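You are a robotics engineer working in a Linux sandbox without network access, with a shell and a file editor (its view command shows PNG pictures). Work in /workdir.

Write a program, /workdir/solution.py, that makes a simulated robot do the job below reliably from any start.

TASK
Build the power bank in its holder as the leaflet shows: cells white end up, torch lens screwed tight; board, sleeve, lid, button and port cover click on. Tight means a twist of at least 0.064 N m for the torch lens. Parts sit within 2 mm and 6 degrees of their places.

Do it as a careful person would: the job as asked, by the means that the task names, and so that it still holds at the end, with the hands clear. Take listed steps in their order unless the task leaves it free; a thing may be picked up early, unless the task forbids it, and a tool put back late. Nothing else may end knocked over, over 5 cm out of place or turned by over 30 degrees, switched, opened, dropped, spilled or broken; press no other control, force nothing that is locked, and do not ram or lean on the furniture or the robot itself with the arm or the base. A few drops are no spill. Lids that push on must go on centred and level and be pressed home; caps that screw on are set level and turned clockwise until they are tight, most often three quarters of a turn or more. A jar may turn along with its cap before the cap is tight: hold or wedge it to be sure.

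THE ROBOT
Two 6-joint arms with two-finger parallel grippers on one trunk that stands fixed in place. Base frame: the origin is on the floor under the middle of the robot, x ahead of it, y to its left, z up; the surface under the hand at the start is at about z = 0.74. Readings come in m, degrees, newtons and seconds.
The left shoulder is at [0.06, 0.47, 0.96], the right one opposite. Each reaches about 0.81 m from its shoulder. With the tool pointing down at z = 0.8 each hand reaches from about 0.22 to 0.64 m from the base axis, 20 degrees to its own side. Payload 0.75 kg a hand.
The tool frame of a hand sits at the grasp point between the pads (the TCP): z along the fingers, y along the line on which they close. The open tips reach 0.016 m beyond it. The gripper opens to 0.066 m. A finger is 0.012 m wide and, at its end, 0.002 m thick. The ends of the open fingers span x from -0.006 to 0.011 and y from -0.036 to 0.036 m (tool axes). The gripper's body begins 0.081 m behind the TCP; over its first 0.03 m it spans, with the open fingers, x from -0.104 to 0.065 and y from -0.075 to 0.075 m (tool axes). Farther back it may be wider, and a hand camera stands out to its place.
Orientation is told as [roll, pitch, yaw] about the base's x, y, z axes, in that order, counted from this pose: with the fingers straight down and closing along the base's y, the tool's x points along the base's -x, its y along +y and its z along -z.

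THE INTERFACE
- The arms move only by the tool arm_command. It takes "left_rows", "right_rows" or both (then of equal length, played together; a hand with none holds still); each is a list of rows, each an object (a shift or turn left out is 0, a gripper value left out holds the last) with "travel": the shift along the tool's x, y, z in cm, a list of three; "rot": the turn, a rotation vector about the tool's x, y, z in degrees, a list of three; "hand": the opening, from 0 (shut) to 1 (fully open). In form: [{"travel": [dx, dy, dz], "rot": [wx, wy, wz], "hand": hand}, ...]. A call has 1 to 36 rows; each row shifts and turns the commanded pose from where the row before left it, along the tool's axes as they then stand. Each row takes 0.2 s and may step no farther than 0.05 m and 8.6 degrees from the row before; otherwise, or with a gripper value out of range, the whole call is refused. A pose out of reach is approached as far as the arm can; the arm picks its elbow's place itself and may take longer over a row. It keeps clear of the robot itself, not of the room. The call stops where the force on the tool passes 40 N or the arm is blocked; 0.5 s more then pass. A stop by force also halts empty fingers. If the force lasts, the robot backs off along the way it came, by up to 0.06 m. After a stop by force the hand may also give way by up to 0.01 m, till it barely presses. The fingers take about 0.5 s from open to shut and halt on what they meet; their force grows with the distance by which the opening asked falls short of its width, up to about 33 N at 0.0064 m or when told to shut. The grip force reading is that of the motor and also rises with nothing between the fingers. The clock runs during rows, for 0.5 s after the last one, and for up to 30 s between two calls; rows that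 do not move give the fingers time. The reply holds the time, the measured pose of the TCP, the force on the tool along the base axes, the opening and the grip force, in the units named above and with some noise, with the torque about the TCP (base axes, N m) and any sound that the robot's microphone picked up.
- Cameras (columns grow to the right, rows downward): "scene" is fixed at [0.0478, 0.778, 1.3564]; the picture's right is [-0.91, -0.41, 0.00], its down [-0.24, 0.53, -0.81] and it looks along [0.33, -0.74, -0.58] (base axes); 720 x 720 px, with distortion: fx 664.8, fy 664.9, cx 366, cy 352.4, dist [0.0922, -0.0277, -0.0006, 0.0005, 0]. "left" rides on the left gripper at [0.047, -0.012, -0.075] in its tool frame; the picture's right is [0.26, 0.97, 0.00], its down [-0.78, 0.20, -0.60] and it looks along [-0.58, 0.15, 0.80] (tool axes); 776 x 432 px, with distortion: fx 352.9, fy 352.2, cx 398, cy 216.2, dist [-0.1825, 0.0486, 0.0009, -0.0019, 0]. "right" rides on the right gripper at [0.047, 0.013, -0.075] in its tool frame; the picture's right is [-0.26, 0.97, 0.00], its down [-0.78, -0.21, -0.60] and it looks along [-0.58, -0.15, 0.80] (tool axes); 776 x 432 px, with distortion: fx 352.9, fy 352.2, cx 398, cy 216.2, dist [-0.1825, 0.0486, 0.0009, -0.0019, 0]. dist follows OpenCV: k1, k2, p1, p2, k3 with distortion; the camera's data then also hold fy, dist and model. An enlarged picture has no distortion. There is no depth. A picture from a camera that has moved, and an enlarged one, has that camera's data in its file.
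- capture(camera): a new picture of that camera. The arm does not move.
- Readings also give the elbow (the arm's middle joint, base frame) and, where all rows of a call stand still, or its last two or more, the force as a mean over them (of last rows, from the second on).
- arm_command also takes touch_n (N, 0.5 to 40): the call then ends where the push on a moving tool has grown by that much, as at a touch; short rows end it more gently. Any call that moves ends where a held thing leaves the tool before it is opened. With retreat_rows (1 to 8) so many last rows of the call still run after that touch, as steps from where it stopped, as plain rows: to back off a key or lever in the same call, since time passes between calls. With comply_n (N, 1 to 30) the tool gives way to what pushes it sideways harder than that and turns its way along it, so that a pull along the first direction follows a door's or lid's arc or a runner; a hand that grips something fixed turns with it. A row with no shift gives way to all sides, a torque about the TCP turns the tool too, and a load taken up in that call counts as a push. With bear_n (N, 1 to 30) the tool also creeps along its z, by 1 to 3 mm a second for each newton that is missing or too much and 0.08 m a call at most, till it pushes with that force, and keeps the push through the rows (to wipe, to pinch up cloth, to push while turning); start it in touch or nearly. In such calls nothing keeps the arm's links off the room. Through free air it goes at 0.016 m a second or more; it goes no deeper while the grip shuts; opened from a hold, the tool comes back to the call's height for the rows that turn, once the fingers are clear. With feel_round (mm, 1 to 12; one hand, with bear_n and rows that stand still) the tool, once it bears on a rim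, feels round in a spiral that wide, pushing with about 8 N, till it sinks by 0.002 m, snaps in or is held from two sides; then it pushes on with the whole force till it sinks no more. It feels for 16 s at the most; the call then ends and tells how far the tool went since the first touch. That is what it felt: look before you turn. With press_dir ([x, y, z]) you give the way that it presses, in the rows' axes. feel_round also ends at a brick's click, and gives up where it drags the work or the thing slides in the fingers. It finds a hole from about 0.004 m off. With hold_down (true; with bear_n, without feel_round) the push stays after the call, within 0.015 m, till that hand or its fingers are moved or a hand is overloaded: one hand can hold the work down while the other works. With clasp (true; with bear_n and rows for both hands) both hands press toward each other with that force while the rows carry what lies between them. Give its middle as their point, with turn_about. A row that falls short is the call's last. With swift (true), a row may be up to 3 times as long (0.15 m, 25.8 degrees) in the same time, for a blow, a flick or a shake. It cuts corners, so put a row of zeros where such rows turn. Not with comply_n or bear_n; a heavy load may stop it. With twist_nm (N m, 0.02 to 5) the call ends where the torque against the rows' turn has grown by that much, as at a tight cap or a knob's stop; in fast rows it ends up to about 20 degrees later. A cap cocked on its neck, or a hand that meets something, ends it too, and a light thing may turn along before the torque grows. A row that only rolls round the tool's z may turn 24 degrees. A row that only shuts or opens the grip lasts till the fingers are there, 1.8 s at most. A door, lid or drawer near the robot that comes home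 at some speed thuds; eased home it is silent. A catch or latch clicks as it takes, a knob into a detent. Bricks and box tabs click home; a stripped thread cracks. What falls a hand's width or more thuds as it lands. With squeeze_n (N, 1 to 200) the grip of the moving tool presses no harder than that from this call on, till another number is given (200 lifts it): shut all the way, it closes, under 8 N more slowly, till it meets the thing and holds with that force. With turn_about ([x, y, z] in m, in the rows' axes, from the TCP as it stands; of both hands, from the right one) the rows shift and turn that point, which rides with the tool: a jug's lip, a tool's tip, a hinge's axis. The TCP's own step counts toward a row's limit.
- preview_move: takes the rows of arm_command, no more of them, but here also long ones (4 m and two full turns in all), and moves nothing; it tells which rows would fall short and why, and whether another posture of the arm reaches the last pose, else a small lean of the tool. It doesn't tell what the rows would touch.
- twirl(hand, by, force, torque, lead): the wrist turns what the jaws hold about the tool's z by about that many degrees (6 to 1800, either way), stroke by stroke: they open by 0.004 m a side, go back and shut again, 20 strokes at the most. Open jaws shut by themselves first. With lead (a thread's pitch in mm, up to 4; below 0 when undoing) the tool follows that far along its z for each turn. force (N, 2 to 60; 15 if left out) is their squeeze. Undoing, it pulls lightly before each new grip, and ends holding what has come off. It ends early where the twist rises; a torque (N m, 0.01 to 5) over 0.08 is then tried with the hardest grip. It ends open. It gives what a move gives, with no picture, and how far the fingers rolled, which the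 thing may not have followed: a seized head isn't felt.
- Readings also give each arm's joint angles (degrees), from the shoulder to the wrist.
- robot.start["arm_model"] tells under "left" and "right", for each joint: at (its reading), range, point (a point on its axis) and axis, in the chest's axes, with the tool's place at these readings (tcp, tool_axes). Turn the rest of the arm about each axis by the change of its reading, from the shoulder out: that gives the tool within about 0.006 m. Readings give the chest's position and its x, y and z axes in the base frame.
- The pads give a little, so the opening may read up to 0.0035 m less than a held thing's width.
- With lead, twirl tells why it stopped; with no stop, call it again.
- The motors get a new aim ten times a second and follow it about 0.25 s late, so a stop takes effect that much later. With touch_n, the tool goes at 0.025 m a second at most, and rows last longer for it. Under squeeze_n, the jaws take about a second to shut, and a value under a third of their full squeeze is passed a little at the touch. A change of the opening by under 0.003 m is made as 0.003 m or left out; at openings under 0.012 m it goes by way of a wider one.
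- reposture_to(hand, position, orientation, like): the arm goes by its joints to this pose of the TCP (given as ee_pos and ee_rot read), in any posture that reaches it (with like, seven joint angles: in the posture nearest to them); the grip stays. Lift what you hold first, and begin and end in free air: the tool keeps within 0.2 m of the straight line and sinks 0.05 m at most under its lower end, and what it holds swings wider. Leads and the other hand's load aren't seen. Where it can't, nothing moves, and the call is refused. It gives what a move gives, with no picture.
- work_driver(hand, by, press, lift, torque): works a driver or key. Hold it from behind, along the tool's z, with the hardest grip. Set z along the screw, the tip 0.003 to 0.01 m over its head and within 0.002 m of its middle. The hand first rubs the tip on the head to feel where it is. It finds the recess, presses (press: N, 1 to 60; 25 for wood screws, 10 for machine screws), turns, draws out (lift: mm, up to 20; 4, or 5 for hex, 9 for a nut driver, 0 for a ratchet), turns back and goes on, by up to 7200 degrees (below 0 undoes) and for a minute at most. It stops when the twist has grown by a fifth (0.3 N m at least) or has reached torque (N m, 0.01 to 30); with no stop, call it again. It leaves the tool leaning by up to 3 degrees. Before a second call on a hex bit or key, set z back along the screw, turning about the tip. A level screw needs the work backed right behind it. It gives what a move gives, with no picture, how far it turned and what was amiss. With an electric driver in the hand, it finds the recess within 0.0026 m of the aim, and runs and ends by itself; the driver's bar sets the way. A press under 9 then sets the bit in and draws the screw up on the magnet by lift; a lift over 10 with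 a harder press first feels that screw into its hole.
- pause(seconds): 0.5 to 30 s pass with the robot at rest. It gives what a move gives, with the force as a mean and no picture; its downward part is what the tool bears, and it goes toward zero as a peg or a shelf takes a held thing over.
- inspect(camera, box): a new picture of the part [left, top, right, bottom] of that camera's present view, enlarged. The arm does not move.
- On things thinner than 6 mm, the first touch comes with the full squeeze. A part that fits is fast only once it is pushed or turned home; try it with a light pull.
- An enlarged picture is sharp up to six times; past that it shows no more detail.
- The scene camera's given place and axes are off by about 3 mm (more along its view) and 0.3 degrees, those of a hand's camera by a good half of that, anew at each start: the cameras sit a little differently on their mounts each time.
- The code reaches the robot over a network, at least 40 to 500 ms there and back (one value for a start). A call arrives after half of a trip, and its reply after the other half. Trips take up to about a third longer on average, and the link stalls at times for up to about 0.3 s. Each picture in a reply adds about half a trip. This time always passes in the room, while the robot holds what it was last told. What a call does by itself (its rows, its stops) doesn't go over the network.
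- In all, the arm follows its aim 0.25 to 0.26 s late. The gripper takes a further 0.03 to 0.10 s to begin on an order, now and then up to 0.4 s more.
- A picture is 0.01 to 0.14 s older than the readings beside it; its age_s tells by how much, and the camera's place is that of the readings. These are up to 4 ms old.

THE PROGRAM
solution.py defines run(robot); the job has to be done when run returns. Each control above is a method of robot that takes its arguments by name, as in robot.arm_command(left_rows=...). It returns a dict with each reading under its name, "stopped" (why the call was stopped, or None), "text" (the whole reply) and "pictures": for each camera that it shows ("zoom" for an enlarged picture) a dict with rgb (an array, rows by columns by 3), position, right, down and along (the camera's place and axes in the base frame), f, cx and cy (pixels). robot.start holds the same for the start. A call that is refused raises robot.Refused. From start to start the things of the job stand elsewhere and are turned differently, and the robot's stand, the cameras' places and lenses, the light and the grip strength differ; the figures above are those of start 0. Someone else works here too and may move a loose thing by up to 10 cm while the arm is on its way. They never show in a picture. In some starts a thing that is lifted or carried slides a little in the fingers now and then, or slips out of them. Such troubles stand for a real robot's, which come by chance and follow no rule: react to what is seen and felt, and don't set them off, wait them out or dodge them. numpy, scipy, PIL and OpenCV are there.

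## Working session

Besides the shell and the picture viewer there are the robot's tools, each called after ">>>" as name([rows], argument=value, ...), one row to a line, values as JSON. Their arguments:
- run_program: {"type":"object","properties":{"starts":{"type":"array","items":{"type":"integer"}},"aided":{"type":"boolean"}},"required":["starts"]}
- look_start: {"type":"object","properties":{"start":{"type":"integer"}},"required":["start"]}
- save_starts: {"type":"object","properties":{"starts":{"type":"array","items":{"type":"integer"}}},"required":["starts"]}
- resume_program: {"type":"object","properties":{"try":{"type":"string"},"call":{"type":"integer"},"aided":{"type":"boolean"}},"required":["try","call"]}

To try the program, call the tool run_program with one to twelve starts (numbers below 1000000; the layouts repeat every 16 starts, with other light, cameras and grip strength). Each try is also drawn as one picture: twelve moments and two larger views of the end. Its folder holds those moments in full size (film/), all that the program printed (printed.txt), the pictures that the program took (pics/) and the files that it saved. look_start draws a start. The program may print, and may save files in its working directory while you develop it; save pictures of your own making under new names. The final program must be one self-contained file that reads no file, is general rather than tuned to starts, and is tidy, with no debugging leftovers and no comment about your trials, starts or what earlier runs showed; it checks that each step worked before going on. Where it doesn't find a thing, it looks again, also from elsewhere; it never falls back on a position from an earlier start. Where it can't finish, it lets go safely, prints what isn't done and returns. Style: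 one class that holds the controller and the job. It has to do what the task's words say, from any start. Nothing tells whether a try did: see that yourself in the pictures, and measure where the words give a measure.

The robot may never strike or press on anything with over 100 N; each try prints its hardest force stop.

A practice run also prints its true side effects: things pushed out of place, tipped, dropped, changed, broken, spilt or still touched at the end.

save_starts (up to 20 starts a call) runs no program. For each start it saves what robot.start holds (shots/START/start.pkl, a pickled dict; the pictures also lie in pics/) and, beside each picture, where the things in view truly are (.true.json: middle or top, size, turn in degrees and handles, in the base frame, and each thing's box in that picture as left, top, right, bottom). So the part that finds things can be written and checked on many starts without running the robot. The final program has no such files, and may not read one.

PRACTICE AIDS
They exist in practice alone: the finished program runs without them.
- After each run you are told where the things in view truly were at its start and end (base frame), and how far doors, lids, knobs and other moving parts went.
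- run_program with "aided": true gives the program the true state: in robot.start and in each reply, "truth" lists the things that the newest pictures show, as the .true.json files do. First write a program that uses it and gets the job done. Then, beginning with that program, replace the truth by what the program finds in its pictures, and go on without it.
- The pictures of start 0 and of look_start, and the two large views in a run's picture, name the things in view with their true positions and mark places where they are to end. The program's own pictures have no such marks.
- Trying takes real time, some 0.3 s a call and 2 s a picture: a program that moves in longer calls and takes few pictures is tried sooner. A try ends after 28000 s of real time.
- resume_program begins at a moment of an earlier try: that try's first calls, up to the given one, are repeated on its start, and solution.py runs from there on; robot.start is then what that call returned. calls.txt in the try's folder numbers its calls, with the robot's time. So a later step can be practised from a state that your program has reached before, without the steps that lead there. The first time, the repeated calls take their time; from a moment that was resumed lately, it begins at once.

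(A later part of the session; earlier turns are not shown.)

>>> run_program(starts=[124,125,126,127,128,129,130,131,133,135,121,122], aided=true)

```text
start 124: the program ran to its end; ended at 453 s after 226 calls; force stops 13, the hardest at 42 N; side effects: none; picture: runs/037_start124/film.png
truly, at the start (base frame, m): blue contact plate middle [0.35, -0.075, 0.752], turned -90.0 degrees; deep cell frame middle [0.363, 0.085, 0.752], turned 92.0 degrees; round cell middle [0.507, 0.377, 0.776], turned -90.0 degrees; round cell middle [0.507, 0.341, 0.776], turned -90.0 degrees; round cell middle [0.507, 0.305, 0.776], turned -90.0 degrees; round cell middle [0.558, 0.243, 0.772], turned 38.0 degrees; round cell middle [0.554, 0.074, 0.772], turned 131.0 degrees; round cell middle [0.377, 0.257, 0.772], turned -137.0 degrees; round cell middle [0.469, 0.341, 0.776], turned -90.0 degrees; round cell middle [0.469, 0.305, 0.776], turned -90.0 degrees; round cell middle [0.469, 0.269, 0.776], turned -90.0 degrees; round cell middle [0.369, 0.193, 0.772], turned 174.0 degrees; shallow cell frame middle [0.35, -0.225, 0.746], turned 85.0 degrees; red contact plate middle [0.438, -0.075, 0.756], turned -90.0 degrees; charger board middle [0.526, -0.075, 0.754], turned -90.0 degrees; power bank sleeve middle [0.636, -0.215, 0.781], turned 119.0 degrees
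truly, at the end (base frame, m): blue contact plate middle [0.35, -0.075, 0.752], turned -90.0 degrees; deep cell frame middle [0.363, 0.085, 0.752], turned 92.0 degrees; round cell middle [0.507, 0.377, 0.776], turned -90.0 degrees; round cell middle [0.507, 0.341, 0.776], turned -90.0 degrees; round cell middle [0.507, 0.305, 0.776], turned -90.0 degrees; round cell middle [0.558, 0.243, 0.772], turned 38.0 degrees; round cell middle [0.554, 0.074, 0.772], turned 131.0 degrees; round cell middle [0.377, 0.257, 0.772], turned -137.0 degrees; round cell middle [0.469, 0.341, 0.776], turned -90.0 degrees; round cell middle [0.469, 0.305, 0.776], turned -90.0 degrees; round cell middle [0.469, 0.269, 0.776], turned -90.0 degrees; round cell middle [0.369, 0.193, 0.772], turned 174.0 degrees; shallow cell frame middle [0.35, -0.225, 0.746], turned 85.0 degrees; red contact plate middle [0.438, -0.075, 0.756], turned -90.0 degrees; charger board middle [0.526, -0.075, 0.754], turned -90.0 degrees; power bank sleeve middle [0.532, -0.295, 0.775], turned 131.0 degrees

start 125: the program ran to its end; ended at 618 s after 269 calls; force stops 0; side effects: pb sleeve was dropped, not set down; picture: runs/037_start125/film.png
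truly, at the start (base frame, m): blue contact plate middle [0.278, -0.002, 0.752], turned -92.0 degrees; deep cell frame middle [0.297, 0.143, 0.752], turned 23.0 degrees; round cell middle [0.48, 0.477, 0.772], turned 162.0 degrees; round cell middle [0.457, 0.391, 0.776], turned -90.0 degrees; round cell middle [0.457, 0.355, 0.776], turned -90.0 degrees; round cell middle [0.457, 0.319, 0.776], turned -90.0 degrees; round cell middle [0.345, 0.284, 0.772], turned 148.0 degrees; round cell middle [0.263, 0.381, 0.772], turned 139.0 degrees; round cell middle [0.271, 0.321, 0.772], turned -167.0 degrees; round cell middle [0.296, 0.257, 0.772], turned 140.0 degrees; round cell middle [0.419, 0.319, 0.776], turned -90.0 degrees; round cell middle [0.419, 0.283, 0.776], turned -90.0 degrees; shallow cell frame middle [0.31, -0.151, 0.746], turned 158.0 degrees; red contact plate middle [0.366, -0.005, 0.756], turned -92.0 degrees; charger board middle [0.431, 0.007, 0.752], turned -98.0 degrees; power bank sleeve middle [0.478, -0.246, 0.781], turned -138.0 degrees
truly, at the end (base frame, m): blue contact plate middle [0.278, -0.002, 0.752], turned -92.0 degrees; deep cell frame middle [0.297, 0.143, 0.752], turned 23.0 degrees; round cell middle [0.48, 0.477, 0.772], turned 162.0 degrees; round cell middle [0.457, 0.391, 0.776], turned -90.0 degrees; round cell middle [0.457, 0.355, 0.776], turned -90.0 degrees; round cell middle [0.457, 0.319, 0.776], turned -90.0 degrees; round cell middle [0.345, 0.284, 0.772], turned 148.0 degrees; round cell middle [0.263, 0.381, 0.772], turned 139.0 degrees; round cell middle [0.271, 0.321, 0.772], turned -167.0 degrees; round cell middle [0.296, 0.257, 0.772], turned 140.0 degrees; round cell middle [0.419, 0.319, 0.776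], turned -90.0 degrees; round cell middle [0.419, 0.283, 0.776], turned -90.0 degrees; shallow cell frame middle [0.308, -0.148, 0.746], turned 159.0 degrees; red contact plate middle [0.366, -0.005, 0.756], turned -92.0 degrees; charger board middle [0.431, 0.007, 0.752], turned -98.0 degrees; power bank sleeve middle [0.337, -0.278, 0.781], turned 174.0 degrees

start 126: the program ran to its end; ended at 231 s after 111 calls; force stops 0; side effects: none; picture: runs/037_start126/film.png
truly, at the start (base frame, m): blue contact plate middle [0.28, -0.102, 0.752], turned -91.0 degrees; deep cell frame middle [0.285, 0.243, 0.752], turned -163.0 degrees; round cell middle [0.457, 0.327, 0.776], turned -90.0 degrees; round cell middle [0.457, 0.291, 0.776], turned -90.0 degrees; round cell middle [0.457, 0.255, 0.776], turned -90.0 degrees; round cell middle [0.512, 0.205, 0.772], turned 58.0 degrees; round cell middle [0.498, 0.003, 0.772], turned -147.0 degrees; round cell middle [0.328, 0.357, 0.772], turned 7.0 degrees; round cell middle [0.373, 0.242, 0.772], turned -110.0 degrees; round cell middle [0.419, 0.255, 0.776], turned -90.0 degrees; round cell middle [0.419, 0.219, 0.776], turned -90.0 degrees; round cell middle [0.291, 0.104, 0.772], turned 172.0 degrees; shallow cell frame middle [0.301, -0.257, 0.746], turned 158.0 degrees; red contact plate middle [0.368, -0.104, 0.756], turned -91.0 degrees; charger board middle [0.456, -0.106, 0.754], turned -91.0 degrees; power bank sleeve middle [0.571, -0.291, 0.781], turned -78.0 degrees
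truly, at the end (base frame, m): blue contact plate middle [0.28, -0.102, 0.752], turned -91.0 degrees; deep cell frame middle [0.285, 0.243, 0.752], turned -163.0 degrees; round cell middle [0.457, 0.327, 0.776], turned -90.0 degrees; round cell middle [0.457, 0.291, 0.776], turned -90.0 degrees; round cell middle [0.457, 0.255, 0.776], turned -90.0 degrees; round cell middle [0.512, 0.205, 0.772], turned 58.0 degrees; round cell middle [0.498, 0.003, 0.772], turned -147.0 degrees; round cell middle [0.328, 0.357, 0.772], turned 7.0 degrees; round cell middle [0.373, 0.242, 0.772], turned -110.0 degrees; round cell middle [0.419, 0.255, 0.776], turned -90.0 degrees; round cell middle [0.419, 0.219, 0.776], turned -90.0 degrees; round cell middle [0.291, 0.104, 0.772], turned 172.0 degrees; shallow cell frame middle [0.301, -0.257, 0.746], turned 158.0 degrees; red contact plate middle [0.368, -0.104, 0.756], turned -91.0 degrees; charger board middle [0.456, -0.106, 0.754], turned -91.0 degrees; power bank sleeve middle [0.523, -0.301, 0.766], turned -78.0 degrees

start 127: the program ran to its end; ended at 421 s after 184 calls; force stops 0; side effects: none; picture: runs/037_start127/film.png
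truly, at the start (base frame, m): blue contact plate middle [0.399, -0.13, 0.752], turned -91.0 degrees; deep cell frame middle [0.422, 0.188, 0.752], turned 167.0 degrees; round cell middle [0.461, 0.324, 0.772], turned 37.0 degrees; round cell middle [0.557, 0.291, 0.776], turned -90.0 degrees; round cell middle [0.557, 0.255, 0.776], turned -90.0 degrees; round cell middle [0.557, 0.219, 0.776], turned -90.0 degrees; round cell middle [0.602, 0.141, 0.772], turned 113.0 degrees; round cell middle [0.622, 0.375, 0.772], turned 106.0 degrees; round cell middle [0.519, 0.291, 0.776], turned -90.0 degrees; round cell middle [0.519, 0.255, 0.776], turned -90.0 degrees; round cell middle [0.519, 0.219, 0.776], turned -90.0 degrees; round cell middle [0.41, 0.045, 0.772], turned 83.0 degrees; shallow cell frame middle [0.362, -0.275, 0.746], turned -90.0 degrees; red contact plate middle [0.487, -0.131, 0.756], turned -91.0 degrees; charger board middle [0.683, -0.339, 0.747], turned 77.0 degrees; power bank sleeve middle [0.568, -0.309, 0.781], turned -81.0 degrees
truly, at the end (base frame, m): blue contact plate middle [0.399, -0.13, 0.752], turned -91.0 degrees; deep cell frame middle [0.422, 0.188, 0.752], turned 167.0 degrees; round cell middle [0.461, 0.324, 0.772], turned 37.0 degrees; round cell middle [0.557, 0.291, 0.776], turned -90.0 degrees; round cell middle [0.557, 0.255, 0.776], turned -90.0 degrees; round cell middle [0.557, 0.219, 0.776], turned -90.0 degrees; round cell middle [0.602, 0.141, 0.772], turned 113.0 degrees; round cell middle [0.622, 0.375, 0.772], turned 106.0 degrees; round cell middle [0.519, 0.219, 0.776], turned -90.0 degrees; round cell middle [0.41, 0.045, 0.772], turned 83.0 degrees; shallow cell frame middle [0.362, -0.275, 0.746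], turned -90.0 degrees; red contact plate middle [0.487, -0.131, 0.756], turned -91.0 degrees; charger board middle [0.683, -0.339, 0.747], turned 77.0 degrees; power bank sleeve middle [0.66, -0.239, 0.766], turned -146.0 degrees; power bank lid middle [0.52, -0.331, 0.751], turned -1.0 degrees; power button middle [0.352, 0.021, 0.745], turned -89.0 degrees

start 128: the program ran to its end; ended at 414 s after 206 calls; force stops 0; side effects: none; picture: runs/037_start128/film.png
truly, at the start (base frame, m): blue contact plate middle [0.34, -0.058, 0.752], turned -89.0 degrees; deep cell frame middle [0.35, 0.19, 0.752], turned -177.0 degrees; round cell middle [0.535, 0.416, 0.776], turned -88.0 degrees; round cell middle [0.536, 0.38, 0.776], turned -88.0 degrees; round cell middle [0.537, 0.344, 0.776], turned -88.0 degrees; round cell middle [0.538, 0.308, 0.776], turned -88.0 degrees; round cell middle [0.55, 0.151, 0.772], turned 78.0 degrees; round cell middle [0.347, 0.423, 0.772], turned -90.0 degrees; round cell middle [0.356, 0.298, 0.772], turned 173.0 degrees; round cell middle [0.499, 0.343, 0.776], turned -88.0 degrees; round cell middle [0.5, 0.307, 0.776], turned -88.0 degrees; round cell middle [0.378, 0.129, 0.772], turned 15.0 degrees; shallow cell frame middle [0.323, -0.335, 0.746], turned -71.0 degrees; red contact plate middle [0.428, -0.056, 0.756], turned -89.0 degrees; charger board middle [0.516, -0.054, 0.754], turned -89.0 degrees; power bank sleeve middle [0.536, -0.285, 0.781], turned 13.0 degrees
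truly, at the end (base frame, m): blue contact plate middle [0.34, -0.058, 0.752], turned -88.0 degrees; deep cell frame middle [0.35, 0.19, 0.752], turned -177.0 degrees; round cell middle [0.535, 0.416, 0.776], turned -88.0 degrees; round cell middle [0.536, 0.38, 0.776], turned -88.0 degrees; round cell middle [0.537, 0.344, 0.776], turned -88.0 degrees; round cell middle [0.538, 0.308, 0.776], turned -88.0 degrees; round cell middle [0.55, 0.151, 0.772], turned 78.0 degrees; round cell middle [0.347, 0.423, 0.772], turned -90.0 degrees; round cell middle [0.356, 0.298, 0.772], turned 173.0 degrees; round cell middle [0.499, 0.343, 0.776], turned -88.0 degrees; round cell middle [0.5, 0.307, 0.776], turned -88.0 degrees; round cell middle [0.378, 0.129, 0.772], turned 15.0 degrees; shallow cell frame middle [0.323, -0.335, 0.746], turned -71.0 degrees; red contact plate middle [0.428, -0.056, 0.756], turned -89.0 degrees; charger board middle [0.516, -0.054, 0.754], turned -89.0 degrees; power bank sleeve middle [0.341, 0.092, 0.781], turned 164.0 degrees

start 129: the program ran to its end; ended at 598 s after 302 calls; force stops 0; side effects: pb sleeve on the floor; picture: runs/037_start129/film.png
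truly, at the start (base frame, m): blue contact plate middle [0.401, -0.06, 0.752], turned -94.0 degrees; deep cell frame middle [0.407, 0.142, 0.752], turned -98.0 degrees; round cell middle [0.557, 0.377, 0.776], turned -90.0 degrees; round cell middle [0.557, 0.341, 0.776], turned -90.0 degrees; round cell middle [0.557, 0.305, 0.776], turned -90.0 degrees; round cell middle [0.557, 0.269, 0.776], turned -90.0 degrees; round cell middle [0.588, 0.192, 0.772], turned 165.0 degrees; round cell middle [0.419, 0.412, 0.772], turned 161.0 degrees; round cell middle [0.458, 0.241, 0.772], turned -157.0 degrees; round cell middle [0.519, 0.305, 0.776], turned -90.0 degrees; round cell middle [0.519, 0.269, 0.776], turned -90.0 degrees; round cell middle [0.519, 0.233, 0.776], turned -90.0 degrees; shallow cell frame middle [0.442, -0.353, 0.746], turned 15.0 degrees; red contact plate middle [0.489, -0.066, 0.756], turned -94.0 degrees; charger board middle [0.709, -0.255, 0.747], turned 106.0 degrees; power bank sleeve middle [0.576, -0.25, 0.781], turned -75.0 degrees
truly, at the end (base frame, m): blue contact plate middle [0.364, -0.061, 0.745], turned -97.0 degrees; deep cell frame middle [0.409, 0.144, 0.752], turned -98.0 degrees; round cell middle [0.557, 0.377, 0.776], turned -90.0 degrees; round cell middle [0.557, 0.341, 0.776], turned -90.0 degrees; round cell middle [0.557, 0.305, 0.776], turned -90.0 degrees; round cell middle [0.557, 0.269, 0.776], turned -90.0 degrees; round cell middle [0.588, 0.192, 0.772], turned 165.0 degrees; round cell middle [0.419, 0.412, 0.772], turned 161.0 degrees; round cell middle [0.458, 0.241, 0.772], turned -157.0 degrees; round cell middle [0.519, 0.305, 0.776], turned -90.0 degrees; round cell middle [0.519, 0.269, 0.776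], turned -90.0 degrees; round cell middle [0.519, 0.233, 0.776], turned -90.0 degrees; shallow cell frame middle [0.432, -0.369, 0.746], turned 14.0 degrees; red contact plate middle [0.489, -0.066, 0.756], turned -94.0 degrees; charger board middle [0.709, -0.255, 0.747], turned 106.0 degrees; power bank sleeve middle [0.365, 0.242, 0.026], turned -149.0 degrees

start 130: the program ran to its end; ended at 298 s after 147 calls; force stops 0; side effects: none; picture: runs/037_start130/film.png
truly, at the start (base frame, m): blue contact plate middle [0.3, -0.075, 0.752], turned -90.0 degrees; deep cell frame middle [0.345, 0.075, 0.752], turned -75.0 degrees; round cell middle [0.441, 0.39, 0.776], turned -87.0 degrees; round cell middle [0.443, 0.354, 0.776], turned -87.0 degrees; round cell middle [0.445, 0.318, 0.776], turned -87.0 degrees; round cell middle [0.447, 0.282, 0.776], turned -87.0 degrees; round cell middle [0.499, 0.211, 0.772], turned 57.0 degrees; round cell middle [0.278, 0.304, 0.772], turned 49.0 degrees; round cell middle [0.405, 0.352, 0.776], turned -87.0 degrees; round cell middle [0.407, 0.316, 0.776], turned -87.0 degrees; round cell middle [0.409, 0.28, 0.776], turned -87.0 degrees; round cell middle [0.359, 0.185, 0.772], turned -136.0 degrees; shallow cell frame middle [0.337, -0.236, 0.746], turned 96.0 degrees; red contact plate middle [0.388, -0.075, 0.756], turned -90.0 degrees; charger board middle [0.486, -0.133, 0.752], turned -62.0 degrees; power bank sleeve middle [0.552, -0.269, 0.781], turned -87.0 degrees
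truly, at the end (base frame, m): blue contact plate middle [0.3, -0.075, 0.752], turned -90.0 degrees; deep cell frame middle [0.345, 0.075, 0.752], turned -75.0 degrees; round cell middle [0.441, 0.39, 0.776], turned -87.0 degrees; round cell middle [0.443, 0.354, 0.776], turned -87.0 degrees; round cell middle [0.445, 0.318, 0.776], turned -87.0 degrees; round cell middle [0.447, 0.282, 0.776], turned -87.0 degrees; round cell middle [0.499, 0.211, 0.772], turned 57.0 degrees; round cell middle [0.278, 0.304, 0.772], turned 49.0 degrees; round cell middle [0.405, 0.352, 0.776], turned -87.0 degrees; round cell middle [0.407, 0.316, 0.776], turned -87.0 degrees; round cell middle [0.359, 0.185, 0.772], turned -136.0 degrees; shallow cell frame middle [0.337, -0.236, 0.746], turned 96.0 degrees; red contact plate middle [0.388, -0.075, 0.756], turned -90.0 degrees; charger board middle [0.492, -0.127, 0.754], turned -51.0 degrees; power bank sleeve middle [0.488, -0.173, 0.775], turned -31.0 degrees; power bank lid middle [0.406, -0.341, 0.751], turned 88.0 degrees

start 131: the program ran to its end; ended at 582 s after 291 calls; force stops 0; side effects: none; picture: runs/037_start131/film.png
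truly, at the start (base frame, m): blue contact plate middle [0.335, -0.127, 0.752], turned -83.0 degrees; deep cell frame middle [0.363, 0.258, 0.752], turned -174.0 degrees; round cell middle [0.485, 0.394, 0.772], turned 17.0 degrees; round cell middle [0.507, 0.291, 0.776], turned -90.0 degrees; round cell middle [0.507, 0.255, 0.776], turned -90.0 degrees; round cell middle [0.507, 0.219, 0.776], turned -90.0 degrees; round cell middle [0.543, 0.14, 0.772], turned 117.0 degrees; round cell middle [0.469, 0.327, 0.776], turned -90.0 degrees; round cell middle [0.469, 0.291, 0.776], turned -90.0 degrees; round cell middle [0.469, 0.255, 0.776], turned -90.0 degrees; round cell middle [0.469, 0.219, 0.776], turned -90.0 degrees; round cell middle [0.396, 0.066, 0.772], turned 110.0 degrees; shallow cell frame middle [0.348, -0.319, 0.746], turned 114.0 degrees; red contact plate middle [0.422, -0.116, 0.756], turned -83.0 degrees; charger board middle [0.486, -0.129, 0.752], turned 109.0 degrees; power bank sleeve middle [0.628, -0.261, 0.781], turned -90.0 degrees
truly, at the end (base frame, m): blue contact plate middle [0.335, -0.127, 0.752], turned -83.0 degrees; deep cell frame middle [0.371, 0.257, 0.752], turned -174.0 degrees; round cell middle [0.485, 0.394, 0.772], turned 17.0 degrees; round cell middle [0.507, 0.291, 0.776], turned -90.0 degrees; round cell middle [0.507, 0.255, 0.776], turned -90.0 degrees; round cell middle [0.507, 0.219, 0.776], turned -90.0 degrees; round cell middle [0.543, 0.14, 0.772], turned 117.0 degrees; round cell middle [0.469, 0.327, 0.776], turned -90.0 degrees; round cell middle [0.469, 0.291, 0.776], turned -89.0 degrees; round cell middle [0.469, 0.255, 0.776], turned -90.0 degrees; round cell middle [0.469, 0.219, 0.776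], turned -90.0 degrees; round cell middle [0.358, 0.062, 0.749], turned 75.0 degrees; shallow cell frame middle [0.348, -0.319, 0.746], turned 114.0 degrees; red contact plate middle [0.422, -0.115, 0.756], turned -83.0 degrees; charger board middle [0.391, -0.267, 0.747], turned 104.0 degrees; power bank sleeve middle [0.32, 0.108, 0.787], turned 81.0 degrees

start 133: the program ran to its end; ended at 542 s after 222 calls; force stops 0; side effects: none; picture: runs/037_start133/film.png
truly, at the start (base frame, m): blue contact plate middle [0.38, -0.025, 0.752], turned -93.0 degrees; deep cell frame middle [0.435, 0.125, 0.752], turned -90.0 degrees; round cell middle [0.56, 0.421, 0.776], turned -88.0 degrees; round cell middle [0.561, 0.385, 0.776], turned -88.0 degrees; round cell middle [0.562, 0.349, 0.776], turned -88.0 degrees; round cell middle [0.611, 0.321, 0.772], turned -161.0 degrees; round cell middle [0.601, 0.208, 0.772], turned -85.0 degrees; round cell middle [0.464, 0.314, 0.772], turned -121.0 degrees; round cell middle [0.36, 0.28, 0.772], turned -112.0 degrees; round cell middle [0.524, 0.348, 0.776], turned -88.0 degrees; round cell middle [0.525, 0.312, 0.776], turned -88.0 degrees; round cell middle [0.442, 0.229, 0.772], turned 80.0 degrees; shallow cell frame middle [0.408, -0.186, 0.746], turned -120.0 degrees; red contact plate middle [0.468, -0.03, 0.756], turned -93.0 degrees; charger board middle [0.59, 0.11, 0.747], turned 84.0 degrees; power bank sleeve middle [0.679, -0.2, 0.781], turned -161.0 degrees
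truly, at the end (base frame, m): blue contact plate middle [0.38, -0.025, 0.752], turned -93.0 degrees; deep cell frame middle [0.435, 0.125, 0.752], turned -90.0 degrees; round cell middle [0.56, 0.421, 0.776], turned -88.0 degrees; round cell middle [0.561, 0.385, 0.776], turned -88.0 degrees; round cell middle [0.562, 0.349, 0.776], turned -88.0 degrees; round cell middle [0.611, 0.321, 0.772], turned -161.0 degrees; round cell middle [0.601, 0.208, 0.772], turned -85.0 degrees; round cell middle [0.464, 0.314, 0.772], turned -121.0 degrees; round cell middle [0.36, 0.28, 0.772], turned -112.0 degrees; round cell middle [0.524, 0.348, 0.776], turned -88.0 degrees; round cell middle [0.525, 0.312, 0.776], turned -88.0 degrees; round cell middle [0.442, 0.229, 0.772], turned 80.0 degrees; shallow cell frame middle [0.408, -0.186, 0.746], turned -120.0 degrees; red contact plate middle [0.468, -0.03, 0.756], turned -93.0 degrees; charger board middle [0.59, 0.11, 0.747], turned 84.0 degrees; power bank sleeve middle [0.482, -0.308, 0.781], turned -28.0 degrees

start 135: the program ran to its end; ended at 646 s after 294 calls; force stops 0; side effects: none; picture: runs/037_start135/film.png
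truly, at the start (base frame, m): blue contact plate middle [0.456, -0.14, 0.752], turned -90.0 degrees; deep cell frame middle [0.469, 0.1, 0.752], turned -29.0 degrees; round cell middle [0.607, 0.327, 0.776], turned -90.0 degrees; round cell middle [0.607, 0.291, 0.776], turned -90.0 degrees; round cell middle [0.607, 0.255, 0.776], turned -90.0 degrees; round cell middle [0.607, 0.219, 0.776], turned -90.0 degrees; round cell middle [0.659, 0.185, 0.772], turned -157.0 degrees; round cell middle [0.493, 0.254, 0.772], turned -18.0 degrees; round cell middle [0.569, 0.291, 0.776], turned -90.0 degrees; round cell middle [0.569, 0.255, 0.776], turned -90.0 degrees; round cell middle [0.569, 0.219, 0.776], turned -90.0 degrees; round cell middle [0.569, 0.183, 0.776], turned -90.0 degrees; shallow cell frame middle [0.452, -0.376, 0.746], turned 133.0 degrees; red contact plate middle [0.544, -0.14, 0.756], turned -90.0 degrees; charger board middle [0.632, -0.14, 0.754], turned -90.0 degrees; power bank sleeve middle [0.579, -0.298, 0.781], turned 176.0 degrees
truly, at the end (base frame, m): blue contact plate middle [0.456, -0.14, 0.752], turned -90.0 degrees; deep cell frame middle [0.469, 0.1, 0.752], turned -29.0 degrees; round cell middle [0.607, 0.327, 0.776], turned -90.0 degrees; round cell middle [0.607, 0.291, 0.776], turned -90.0 degrees; round cell middle [0.607, 0.255, 0.776], turned -90.0 degrees; round cell middle [0.607, 0.219, 0.776], turned -90.0 degrees; round cell middle [0.659, 0.185, 0.772], turned -157.0 degrees; round cell middle [0.493, 0.254, 0.772], turned -18.0 degrees; round cell middle [0.569, 0.291, 0.776], turned -90.0 degrees; round cell middle [0.569, 0.255, 0.776], turned -90.0 degrees; round cell middle [0.569, 0.219, 0.776],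 turned -90.0 degrees; round cell middle [0.569, 0.183, 0.776], turned -90.0 degrees; shallow cell frame middle [0.449, -0.378, 0.746], turned 131.0 degrees; red contact plate middle [0.544, -0.14, 0.756], turned -90.0 degrees; charger board middle [0.632, -0.14, 0.754], turned -90.0 degrees; power bank sleeve middle [0.505, -0.321, 0.781], turned -96.0 degrees

start 121: the program ran to its end; ended at 575 s after 274 calls; force stops 0; side effects: none; picture: runs/037_start121/film.png
truly, at the start (base frame, m): blue contact plate middle [0.35, -0.075, 0.752], turned -90.0 degrees; deep cell frame middle [0.299, 0.122, 0.752], turned -91.0 degrees; round cell middle [0.502, 0.377, 0.776], turned -91.0 degrees; round cell middle [0.501, 0.341, 0.776], turned -91.0 degrees; round cell middle [0.5, 0.305, 0.776], turned -91.0 degrees; round cell middle [0.55, 0.268, 0.772], turned 168.0 degrees; round cell middle [0.557, 0.089, 0.772], turned 131.0 degrees; round cell middle [0.327, 0.446, 0.772], turned -178.0 degrees; round cell middle [0.384, 0.224, 0.772], turned -102.0 degrees; round cell middle [0.462, 0.306, 0.776], turned -91.0 degrees; round cell middle [0.462, 0.27, 0.776], turned -91.0 degrees; round cell middle [0.375, 0.103, 0.772], turned -36.0 degrees; shallow cell frame middle [0.42, -0.243, 0.746], turned 161.0 degrees; red contact plate middle [0.438, -0.075, 0.756], turned -90.0 degrees; charger board middle [0.556, -0.192, 0.747], turned 20.0 degrees; power bank sleeve middle [0.64, -0.272, 0.781], turned -178.0 degrees
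truly, at the end (base frame, m): blue contact plate middle [0.35, -0.075, 0.752], turned -90.0 degrees; deep cell frame middle [0.296, 0.121, 0.752], turned -91.0 degrees; round cell middle [0.502, 0.377, 0.776], turned -91.0 degrees; round cell middle [0.501, 0.341, 0.776], turned -91.0 degrees; round cell middle [0.5, 0.305, 0.776], turned -91.0 degrees; round cell middle [0.55, 0.268, 0.772], turned 168.0 degrees; round cell middle [0.557, 0.089, 0.772], turned 131.0 degrees; round cell middle [0.327, 0.446, 0.772], turned -178.0 degrees; round cell middle [0.384, 0.224, 0.772], turned -102.0 degrees; round cell middle [0.462, 0.306, 0.776], turned -91.0 degrees; round cell middle [0.462, 0.27, 0.776], turned -91.0 degrees; round cell middle [0.377, 0.073, 0.749], turned 3.0 degrees; shallow cell frame middle [0.42, -0.243, 0.746], turned 161.0 degrees; red contact plate middle [0.438, -0.075, 0.756], turned -90.0 degrees; charger board middle [0.556, -0.192, 0.747], turned 20.0 degrees; power bank sleeve middle [0.359, 0.162, 0.794], turned 5.0 degrees

start 122: the program ran to its end; ended at 934 s after 493 calls; force stops 0; side effects: pb sleeve on the floor; picture: runs/037_start122/film.png
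truly, at the start (base frame, m): blue contact plate middle [0.455, -0.047, 0.752], turned -89.0 degrees; deep cell frame middle [0.473, 0.113, 0.752], turned -102.0 degrees; round cell middle [0.647, 0.409, 0.776], turned -107.0 degrees; round cell middle [0.636, 0.374, 0.776], turned -107.0 degrees; round cell middle [0.626, 0.34, 0.776], turned -107.0 degrees; round cell middle [0.615, 0.305, 0.776], turned -107.0 degrees; round cell middle [0.632, 0.205, 0.772], turned -122.0 degrees; round cell middle [0.505, 0.386, 0.772], turned 137.0 degrees; round cell middle [0.482, 0.241, 0.772], turned 146.0 degrees; round cell middle [0.589, 0.351, 0.776], turned -107.0 degrees; round cell middle [0.579, 0.317, 0.776], turned -107.0 degrees; round cell middle [0.463, 0.198, 0.772], turned -92.0 degrees; shallow cell frame middle [0.457, -0.241, 0.746], turned 160.0 degrees; red contact plate middle [0.543, -0.046, 0.756], turned -89.0 degrees; charger board middle [0.631, -0.045, 0.754], turned -89.0 degrees; power bank sleeve middle [0.666, -0.252, 0.781], turned 15.0 degrees
truly, at the end (base frame, m): blue contact plate middle [0.455, -0.047, 0.752], turned -89.0 degrees; deep cell frame middle [0.476, 0.112, 0.752], turned -103.0 degrees; round cell middle [0.647, 0.409, 0.776], turned -107.0 degrees; round cell middle [0.636, 0.374, 0.776], turned -107.0 degrees; round cell middle [0.626, 0.34, 0.776], turned -107.0 degrees; round cell middle [0.615, 0.305, 0.776], turned -107.0 degrees; round cell middle [0.632, 0.205, 0.772], turned -122.0 degrees; round cell middle [0.505, 0.386, 0.772], turned 137.0 degrees; round cell middle [0.488, 0.269, 0.749], turned 167.0 degrees; round cell middle [0.589, 0.351, 0.776], turned -107.0 degrees; round cell middle [0.579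, 0.317, 0.776], turned -107.0 degrees; round cell middle [0.494, 0.206, 0.749], turned -53.0 degrees; shallow cell frame middle [0.469, -0.201, 0.746], turned -156.0 degrees; red contact plate middle [0.543, -0.046, 0.756], turned -89.0 degrees; charger board middle [0.631, -0.045, 0.754], turned -89.0 degrees; power bank sleeve middle [0.399, -0.015, 0.026], turned -118.0 degrees
```

```bash
cd /workdir; for d in runs/037_*; do echo "== $d"; grep -E "DROP|PRINT|LIES|FAILED|RECOVER|TROUBLE|PLAN|NO |GAVE|Error|NOT FOUND" $d/log.txt | sed 's/ cpu.*//; s/^[0-9]* //' | cut -c1-175; done
```

```text
== runs/037_start121
116s DROPPED sleeve
148s LIES sleeve [581.4 -340.5 765.5] axis [ 0.57 -0.82 -0.01]
148s PLAN sleeve [581.4 -340.5 765.5] axis [ 0.57 -0.82 -0.01] right relay [557.5 -299.0 765.5] axis [ 0. -1.  0.] cost 33.1 lean 48 at [56.2 10.0 9.3]
192s PLAN sleeve [557.7 -298.8 764.9] axis [ 0. -1. -0.] right relay [357.3 40.0 740.0 0.0 0.0 15.0] cost 16.0 lean 32 at [56.2 -0.0 73.4]
244s RECOVERED sleeve 2 [358.4 40.1 739.8 0.1 0.2 15.5]
286s DROPPED sleeve
319s NOT FOUND 
TROUBLE OUTER sleeve the sleeve is nowhere to be seen
536s DROPPED lid
575s LIES lid [431.7 -344.2 740.2 -0.1 0.1 154.6]
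575s RECOVERED lid 0 [431.7 -344.2 740.2 -0.1 0.1 154.6]
== runs/037_start122
109s DROPPED sleeve
145s LIES sleeve [596.7 -290.8 753.0 0.2 13.0 172.7]
145s PLAN sleeve [596.7 -290.8 753.0 0.2 13.0 172.7] right relay [478.4 -340.0 740.0 0.0 0.0 135.0] cost 8.0 lean 24 at [-0.0 -0.0 73.7]
188s RECOVERED sleeve 1 [478.6 -340.5 740.1 -0.5 0.1 134.7]
205s DROPPED sleeve
235s LIES sleeve [478.9 -340.2 739.6 -0.0 0.1 134.9]
235s RECOVERED sleeve 0 [478.9 -340.2 739.6 -0.0 0.1 134.9]
264s DROPPED lid
294s NOT FOUND 
415s NOT FOUND 
461s LIES lid [547.2 -281.9 762.4] axis [-0.07  0.18 -0.98]
461s PLAN lid [547.2 -281.9 762.4] axis [-0.07  0.18 -0.98] right relay [498.0 -180.0 762.0] axis [ 0.  0. -1.] cost 15.3 lean 0 at [0.0 -0.0 6.0]
503s PLAN lid [498.3 -180.8 757.5] axis [-0.06  0.03 -1.  ] right relay [429.2 -158.3 805.2] axis [ 0.81 -0.47  0.36] cost 13.3 lean 46 at [0.0 -0.0 7.4]
577s RECOVERED lid 2 [394.4 -143.4 740.0 -0.2 0.1 -27.7]
598s DROPPED sleeve
629s LIES sleeve [468.5 -324.1 765.8] axis [-0.85 -0.52  0.  ]
629s PLAN sleeve [468.5 -324.1 765.8] axis [-0.85 -0.52  0.  ] right relay [557.5 -299.0 765.5] axis [ 0. -1.  0.] cost 34.3 lean -48 at [56.2 10.0 9.3]
670s PLAN sleeve [556.2 -298.0 767.0] axis [-0.01 -1.   -0.01] right relay [398.1 80.0 740.0 0.0 0.0 105.0] cost 22.0 lean 32 at [56.2 -0.0 73.4]
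711s RECOVERED sleeve 2 [395.8 81.7 740.0 -0.1 0.1 104.9]
744s DROPPED sleeve
776s NOT FOUND 
TROUBLE OUTER sleeve the sleeve is nowhere to be seen
== runs/037_start124
117s DROPPED sleeve
156s NOT FOUND 
297s NOT FOUND 
TROUBLE OUTER sleeve the sleeve is nowhere to be seen
TROUBLE OUTER lid the fingers don't get round the lid
== runs/037_start125
124s DROPPED sleeve
162s LIES sleeve [441.9 -301.7 739.9 0.0 -0.0 30.7]
162s RECOVERED sleeve 0 [441.9 -301.7 739.9 0.0 -0.0 30.7]
186s DROPPED sleeve
223s LIES sleeve [435.9 -304.9 739.9 0.0 0.0 30.5]
223s RECOVERED sleeve 0 [435.9 -304.9 739.9 0.0 0.0 30.5]
251s DROPPED lid
290s LIES lid [348.0 -185.7 767.1] axis [-0.16  0.05 -0.99]
290s PLAN lid [348.0 -185.7 767.1] axis [-0.16  0.05 -0.99] right relay [392.0 -121.7 805.2] axis [-0.81  0.47  0.36] cost 22.8 lean 46 at [-25.5 -0.0 7.4]
376s RECOVERED lid 1 [407.6 -129.8 739.9 -0.2 0.1 155.7]
402s DROPPED sleeve
440s LIES sleeve [309.6 -334.4 766.1] axis [-0.1   0.99 -0.02]
440s PLAN sleeve [309.6 -334.4 766.1] axis [-0.1   0.99 -0.02] right relay [323.5 -320.0 740.0 0.0 0.0 0.0] cost 21.6 lean 48 at [56.2 10.0 72.7]
490s RECOVERED sleeve 1 [322.0 -319.9 739.9 -0.5 0.5 -0.4]
512s DROPPED sleeve
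550s LIES sleeve [333.4 -268.9 739.9 -0.1 0.1 -0.7]
550s RECOVERED sleeve 0 [333.4 -268.9 739.9 -0.1 0.1 -0.7]
576s DROPPED sleeve
617s LIES sleeve [331.8 -280.8 740.0 -0.2 0.2 174.2]
617s RECOVERED sleeve 0 [331.8 -280.8 740.0 -0.2 0.2 174.2]
== runs/037_start126
TROUBLE OUTER sleeve the sleeve left the fingers
TROUBLE OUTER sleeve the sleeve isn't where it should be
164s DROPPED lid
203s LIES lid [393.2 -322.5 739.8 -0.0 0.0 80.0]
203s RECOVERED lid 0 [393.2 -322.5 739.8 -0.0 0.0 80.0]
TROUBLE OUTER sleeve the sleeve isn't where it should be
TROUBLE OUTER sleeve the sleeve isn't where it should be
TROUBLE OUTER sleeve the sleeve isn't where it should be
== runs/037_start127
129s DROPPED sleeve
177s NOT FOUND 
316s LIES sleeve [638.7 -198.1 766.2] axis [ 0.57 -0.82 -0.01]
316s PLAN sleeve [638.7 -198.1 766.2] axis [ 0.57 -0.82 -0.01] NONE
316s TROUBLE no plan
358s PLAN sleeve [638.8 -198.2 765.8] axis [ 0.57 -0.82 -0.  ] NONE
NO RECOVERY sleeve
386s DROPPED lid
420s LIES lid [522.5 -325.9 739.8 -0.1 0.0 -0.4]
420s RECOVERED lid 0 [522.5 -325.9 739.8 -0.1 0.0 -0.4]
== runs/037_start128
107s DROPPED sleeve
142s LIES sleeve [513.2 -217.1 765.5] axis [ 0.31  0.95 -0.  ]
142s PLAN sleeve [513.2 -217.1 765.5] axis [ 0.31  0.95 -0.  ] right relay [514.7 -299.0 765.5] axis [ 0. -1.  0.] cost 33.1 lean 48 at [56.2 10.0 9.3]
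192s TROUBLE the sleeve isn't where it should be
232s PLAN sleeve [720.5 -153.0 764.9] axis [-0.63 -0.77 -0.  ] right relay [354.7 60.0 740.0 0.0 0.0 165.0] cost 18.0 lean 48 at [56.2 10.0 72.7]
283s RECOVERED sleeve 2 [355.8 62.1 739.8 -0.0 0.2 165.1]
TROUBLE OUTER sleeve the sleeve isn't where it should be
338s DROPPED lid
374s LIES lid [404.2 -230.4 740.0 0.1 0.3 82.4]
374s RECOVERED lid 0 [404.2 -230.4 740.0 0.1 0.3 82.4]
TROUBLE OUTER sleeve the sleeve isn't where it should be
TROUBLE OUTER sleeve the sleeve isn't where it should be
TROUBLE OUTER sleeve the sleeve isn't where it should be
== runs/037_start129
115s DROPPED sleeve
148s LIES sleeve [585.8 -255.3 739.7 -0.2 0.2 107.5]
148s RECOVERED sleeve 0 [585.8 -255.3 739.7 -0.2 0.2 107.5]
176s DROPPED sleeve
209s LIES sleeve [479.2 -291.3 781.1] axis [-0.85 -0.52 -0.04]
209s PLAN sleeve [479.2 -291.3 781.1] axis [-0.85 -0.52 -0.04] right relay [588.5 -299.0 765.5] axis [ 0. -1.  0.] cost 35.7 lean -48 at [56.2 10.0 9.3]
253s PLAN sleeve [588.6 -298.8 766.4] axis [-0.   -1.    0.01] right relay [348.5 40.0 740.0 0.0 0.0 15.0] cost 19.9 lean 32 at [56.2 -0.0 73.4]
301s RECOVERED sleeve 2 [349.7 40.3 739.9 -0.0 0.1 14.9]
325s DROPPED lid
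362s LIES lid [503.7 -267.2 740.4 -0.0 0.0 -27.1]
362s RECOVERED lid 0 [503.7 -267.2 740.4 -0.0 0.0 -27.1]
402s DROPPED sleeve
436s NOT FOUND 
TROUBLE OUTER sleeve the sleeve is nowhere to be seen
== runs/037_start130
113s DROPPED sleeve
147s LIES sleeve [543.0 -251.1 764.9] axis [-0.95  0.24  0.21]
147s PLAN sleeve [543.0 -251.1 764.9] axis [-0.95  0.24  0.21] right relay [446.6 -220.0 740.0 0.0 0.0 150.0] cost 16.8 lean 32 at [56.2 -0.0 73.4]
193s RECOVERED sleeve 1 [446.4 -219.7 740.3 0.0 -0.0 150.3]
213s DROPPED sleeve
244s LIES sleeve [506.3 -145.7 784.6] axis [-0.5  -0.83 -0.25]
244s PLAN sleeve [506.3 -145.7 784.6] axis [-0.5  -0.83 -0.25] NONE
244s TROUBLE no plan
281s PLAN sleeve [506.2 -146.0 785.3] axis [-0.5  -0.83 -0.25] NONE
NO RECOVERY sleeve
TROUBLE OUTER lid the lid isn't where it should be
== runs/037_start131
119s DROPPED sleeve
158s LIES sleeve [561.6 -193.3 766.0] axis [ 0.99 -0.12  0.  ]
158s PLAN board [483.1 -120.6 745.1 1.3 -7.7 110.5] right relay [390.5 -260.0 740.0 0.0 0.0 105.0] cost 7.8 lean 8 at [0.0 0.0 3.9]
205s PLAN sleeve [563.0 -193.2 765.9] axis [ 0.99 -0.12  0.  ] NONE
205s TROUBLE no plan
240s PLAN sleeve [562.7 -193.2 767.1] axis [ 0.99 -0.13 -0.01] right relay [351.6 139.0 765.5] axis [0. 1. 0.] cost 62.3 lean 48 at [56.2 -10.0 9.3]
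279s PLAN sleeve [351.0 139.6 765.7] axis [-0.  1. -0.] left relay [372.2 140.0 740.0 0.0 0.0 150.0] cost 74.7 lean -48 at [56.2 10.0 72.7]
332s RECOVERED sleeve 4 [375.5 141.8 743.8 -1.0 -2.8 150.9]
355s DROPPED sleeve
386s NOT FOUND 
TROUBLE OUTER sleeve the sleeve is nowhere to be seen
TROUBLE OUTER lid the lid isn't where it should be
== runs/037_start133
136s DROPPED sleeve
180s LIES sleeve [546.3 -368.9 783.5] axis [-0.34 -0.94 -0.08]
180s PLAN sleeve [546.3 -368.9 783.5] axis [-0.34 -0.94 -0.08] right relay [430.6 -320.0 740.0 0.0 0.0 0.0] cost 16.8 lean 40 at [56.2 -10.0 73.1]
237s RECOVERED sleeve 1 [431.8 -320.7 740.3 -0.4 -0.2 -0.6]
260s DROPPED sleeve
295s LIES sleeve [439.2 -278.4 740.1 -0.1 0.1 33.5]
295s RECOVERED sleeve 0 [439.2 -278.4 740.1 -0.1 0.1 33.5]
326s DROPPED lid
365s LIES lid [564.3 -215.3 739.7 0.3 -0.1 -82.7]
365s RECOVERED lid 0 [564.3 -215.3 739.7 0.3 -0.1 -82.7]
390s DROPPED sleeve
420s LIES sleeve [451.9 -252.9 740.4 -0.2 0.1 45.5]
420s RECOVERED sleeve 0 [451.9 -252.9 740.4 -0.2 0.1 45.5]
446s DROPPED sleeve
482s LIES sleeve [520.2 -294.5 739.7 -0.1 0.2 158.5]
482s RECOVERED sleeve 0 [520.2 -294.5 739.7 -0.1 0.2 158.5]
505s DROPPED sleeve
542s LIES sleeve [486.3 -306.5 740.2 -0.1 0.1 152.1]
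542s RECOVERED sleeve 0 [486.3 -306.5 740.2 -0.1 0.1 152.1]
== runs/037_start135
114s DROPPED sleeve
143s NOT FOUND 
284s LIES sleeve [547.5 -239.7 747.8 -1.3 8.1 9.0]
284s RECOVERED sleeve 0 [547.5 -239.7 747.8 -1.3 8.1 9.0]
311s DROPPED sleeve
341s NOT FOUND 
581s NOT FOUND 
TROUBLE OUTER sleeve the sleeve is nowhere to be seen
609s DROPPED lid
646s LIES lid [433.1 -263.5 739.8 0.0 0.0 8.6]
646s RECOVERED lid 0 [433.1 -263.5 739.8 0.0 0.0 8.6]
```

```bash
cd /workdir && cat mk.sh && ./mk.sh && wc -l solution.py src/*.py && ls dev | head -100
```

```text
#!/bin/bash
# usage: mk.sh dev/files...
cd /workdir; cat src/a_geom.py src/b_shapes.py src/c_vision.py src/d_parts.py $(ls src/e_*.py 2>/dev/null) src/f_main.py src/g_job.py "$@" > solution.py; python3 -m py_compile solution.py
  2413 solution.py
   208 src/a_geom.py
   181 src/b_shapes.py
   286 src/c_vision.py
   204 src/d_parts.py
   163 src/e_find.py
   674 src/f_main.py
   697 src/g_job.py
  4826 total
ba.py
bot.py
cap.py
core.py
dims.py
drop.py
drop2.py
drop3.py
dry.py
e2.py
e3.py
e4.py
e5.py
e6.py
e7.py
e8.py
e9.py
ed.py
f1.py
g.sh
h1.py
harness.py
k1.py
k10.py
k11.py
k12.py
k13.py
k14.py
k15.py
k16.py
k17.py
k18.py
k19.py
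k2.py
k20.py
k21.py
k22.py
k23.py
k24.py
k25.py
k26.py
k27.py
k28.py
k29.py
k3.py
k30.py
k31.py
k32.py
k33.py
k34.py
k35.py
k4.py
k5.py
k6.py
k7.py
k8.py
k9.py
kin.py
l1.py
l2.py
l3.py
late.py
lg.sh
lib.py
mont.py
offline.py
ortho.py
p1.py
p2.py
p3.py
p4.py
p5.py
p6.py
p7.py
plot.py
probe.py
q1.py
q2.py
r1.py
r2.py
r3.py
r4.py
r5.py
rect.py
replay.py
rp
s1.py
seed1.py
shapes2.py
shapes_dev.py
show.py
t1.py
t2.py
t3.py
t4.py
t5.py
t6.py
t7.py
t8.py
tape.py
```

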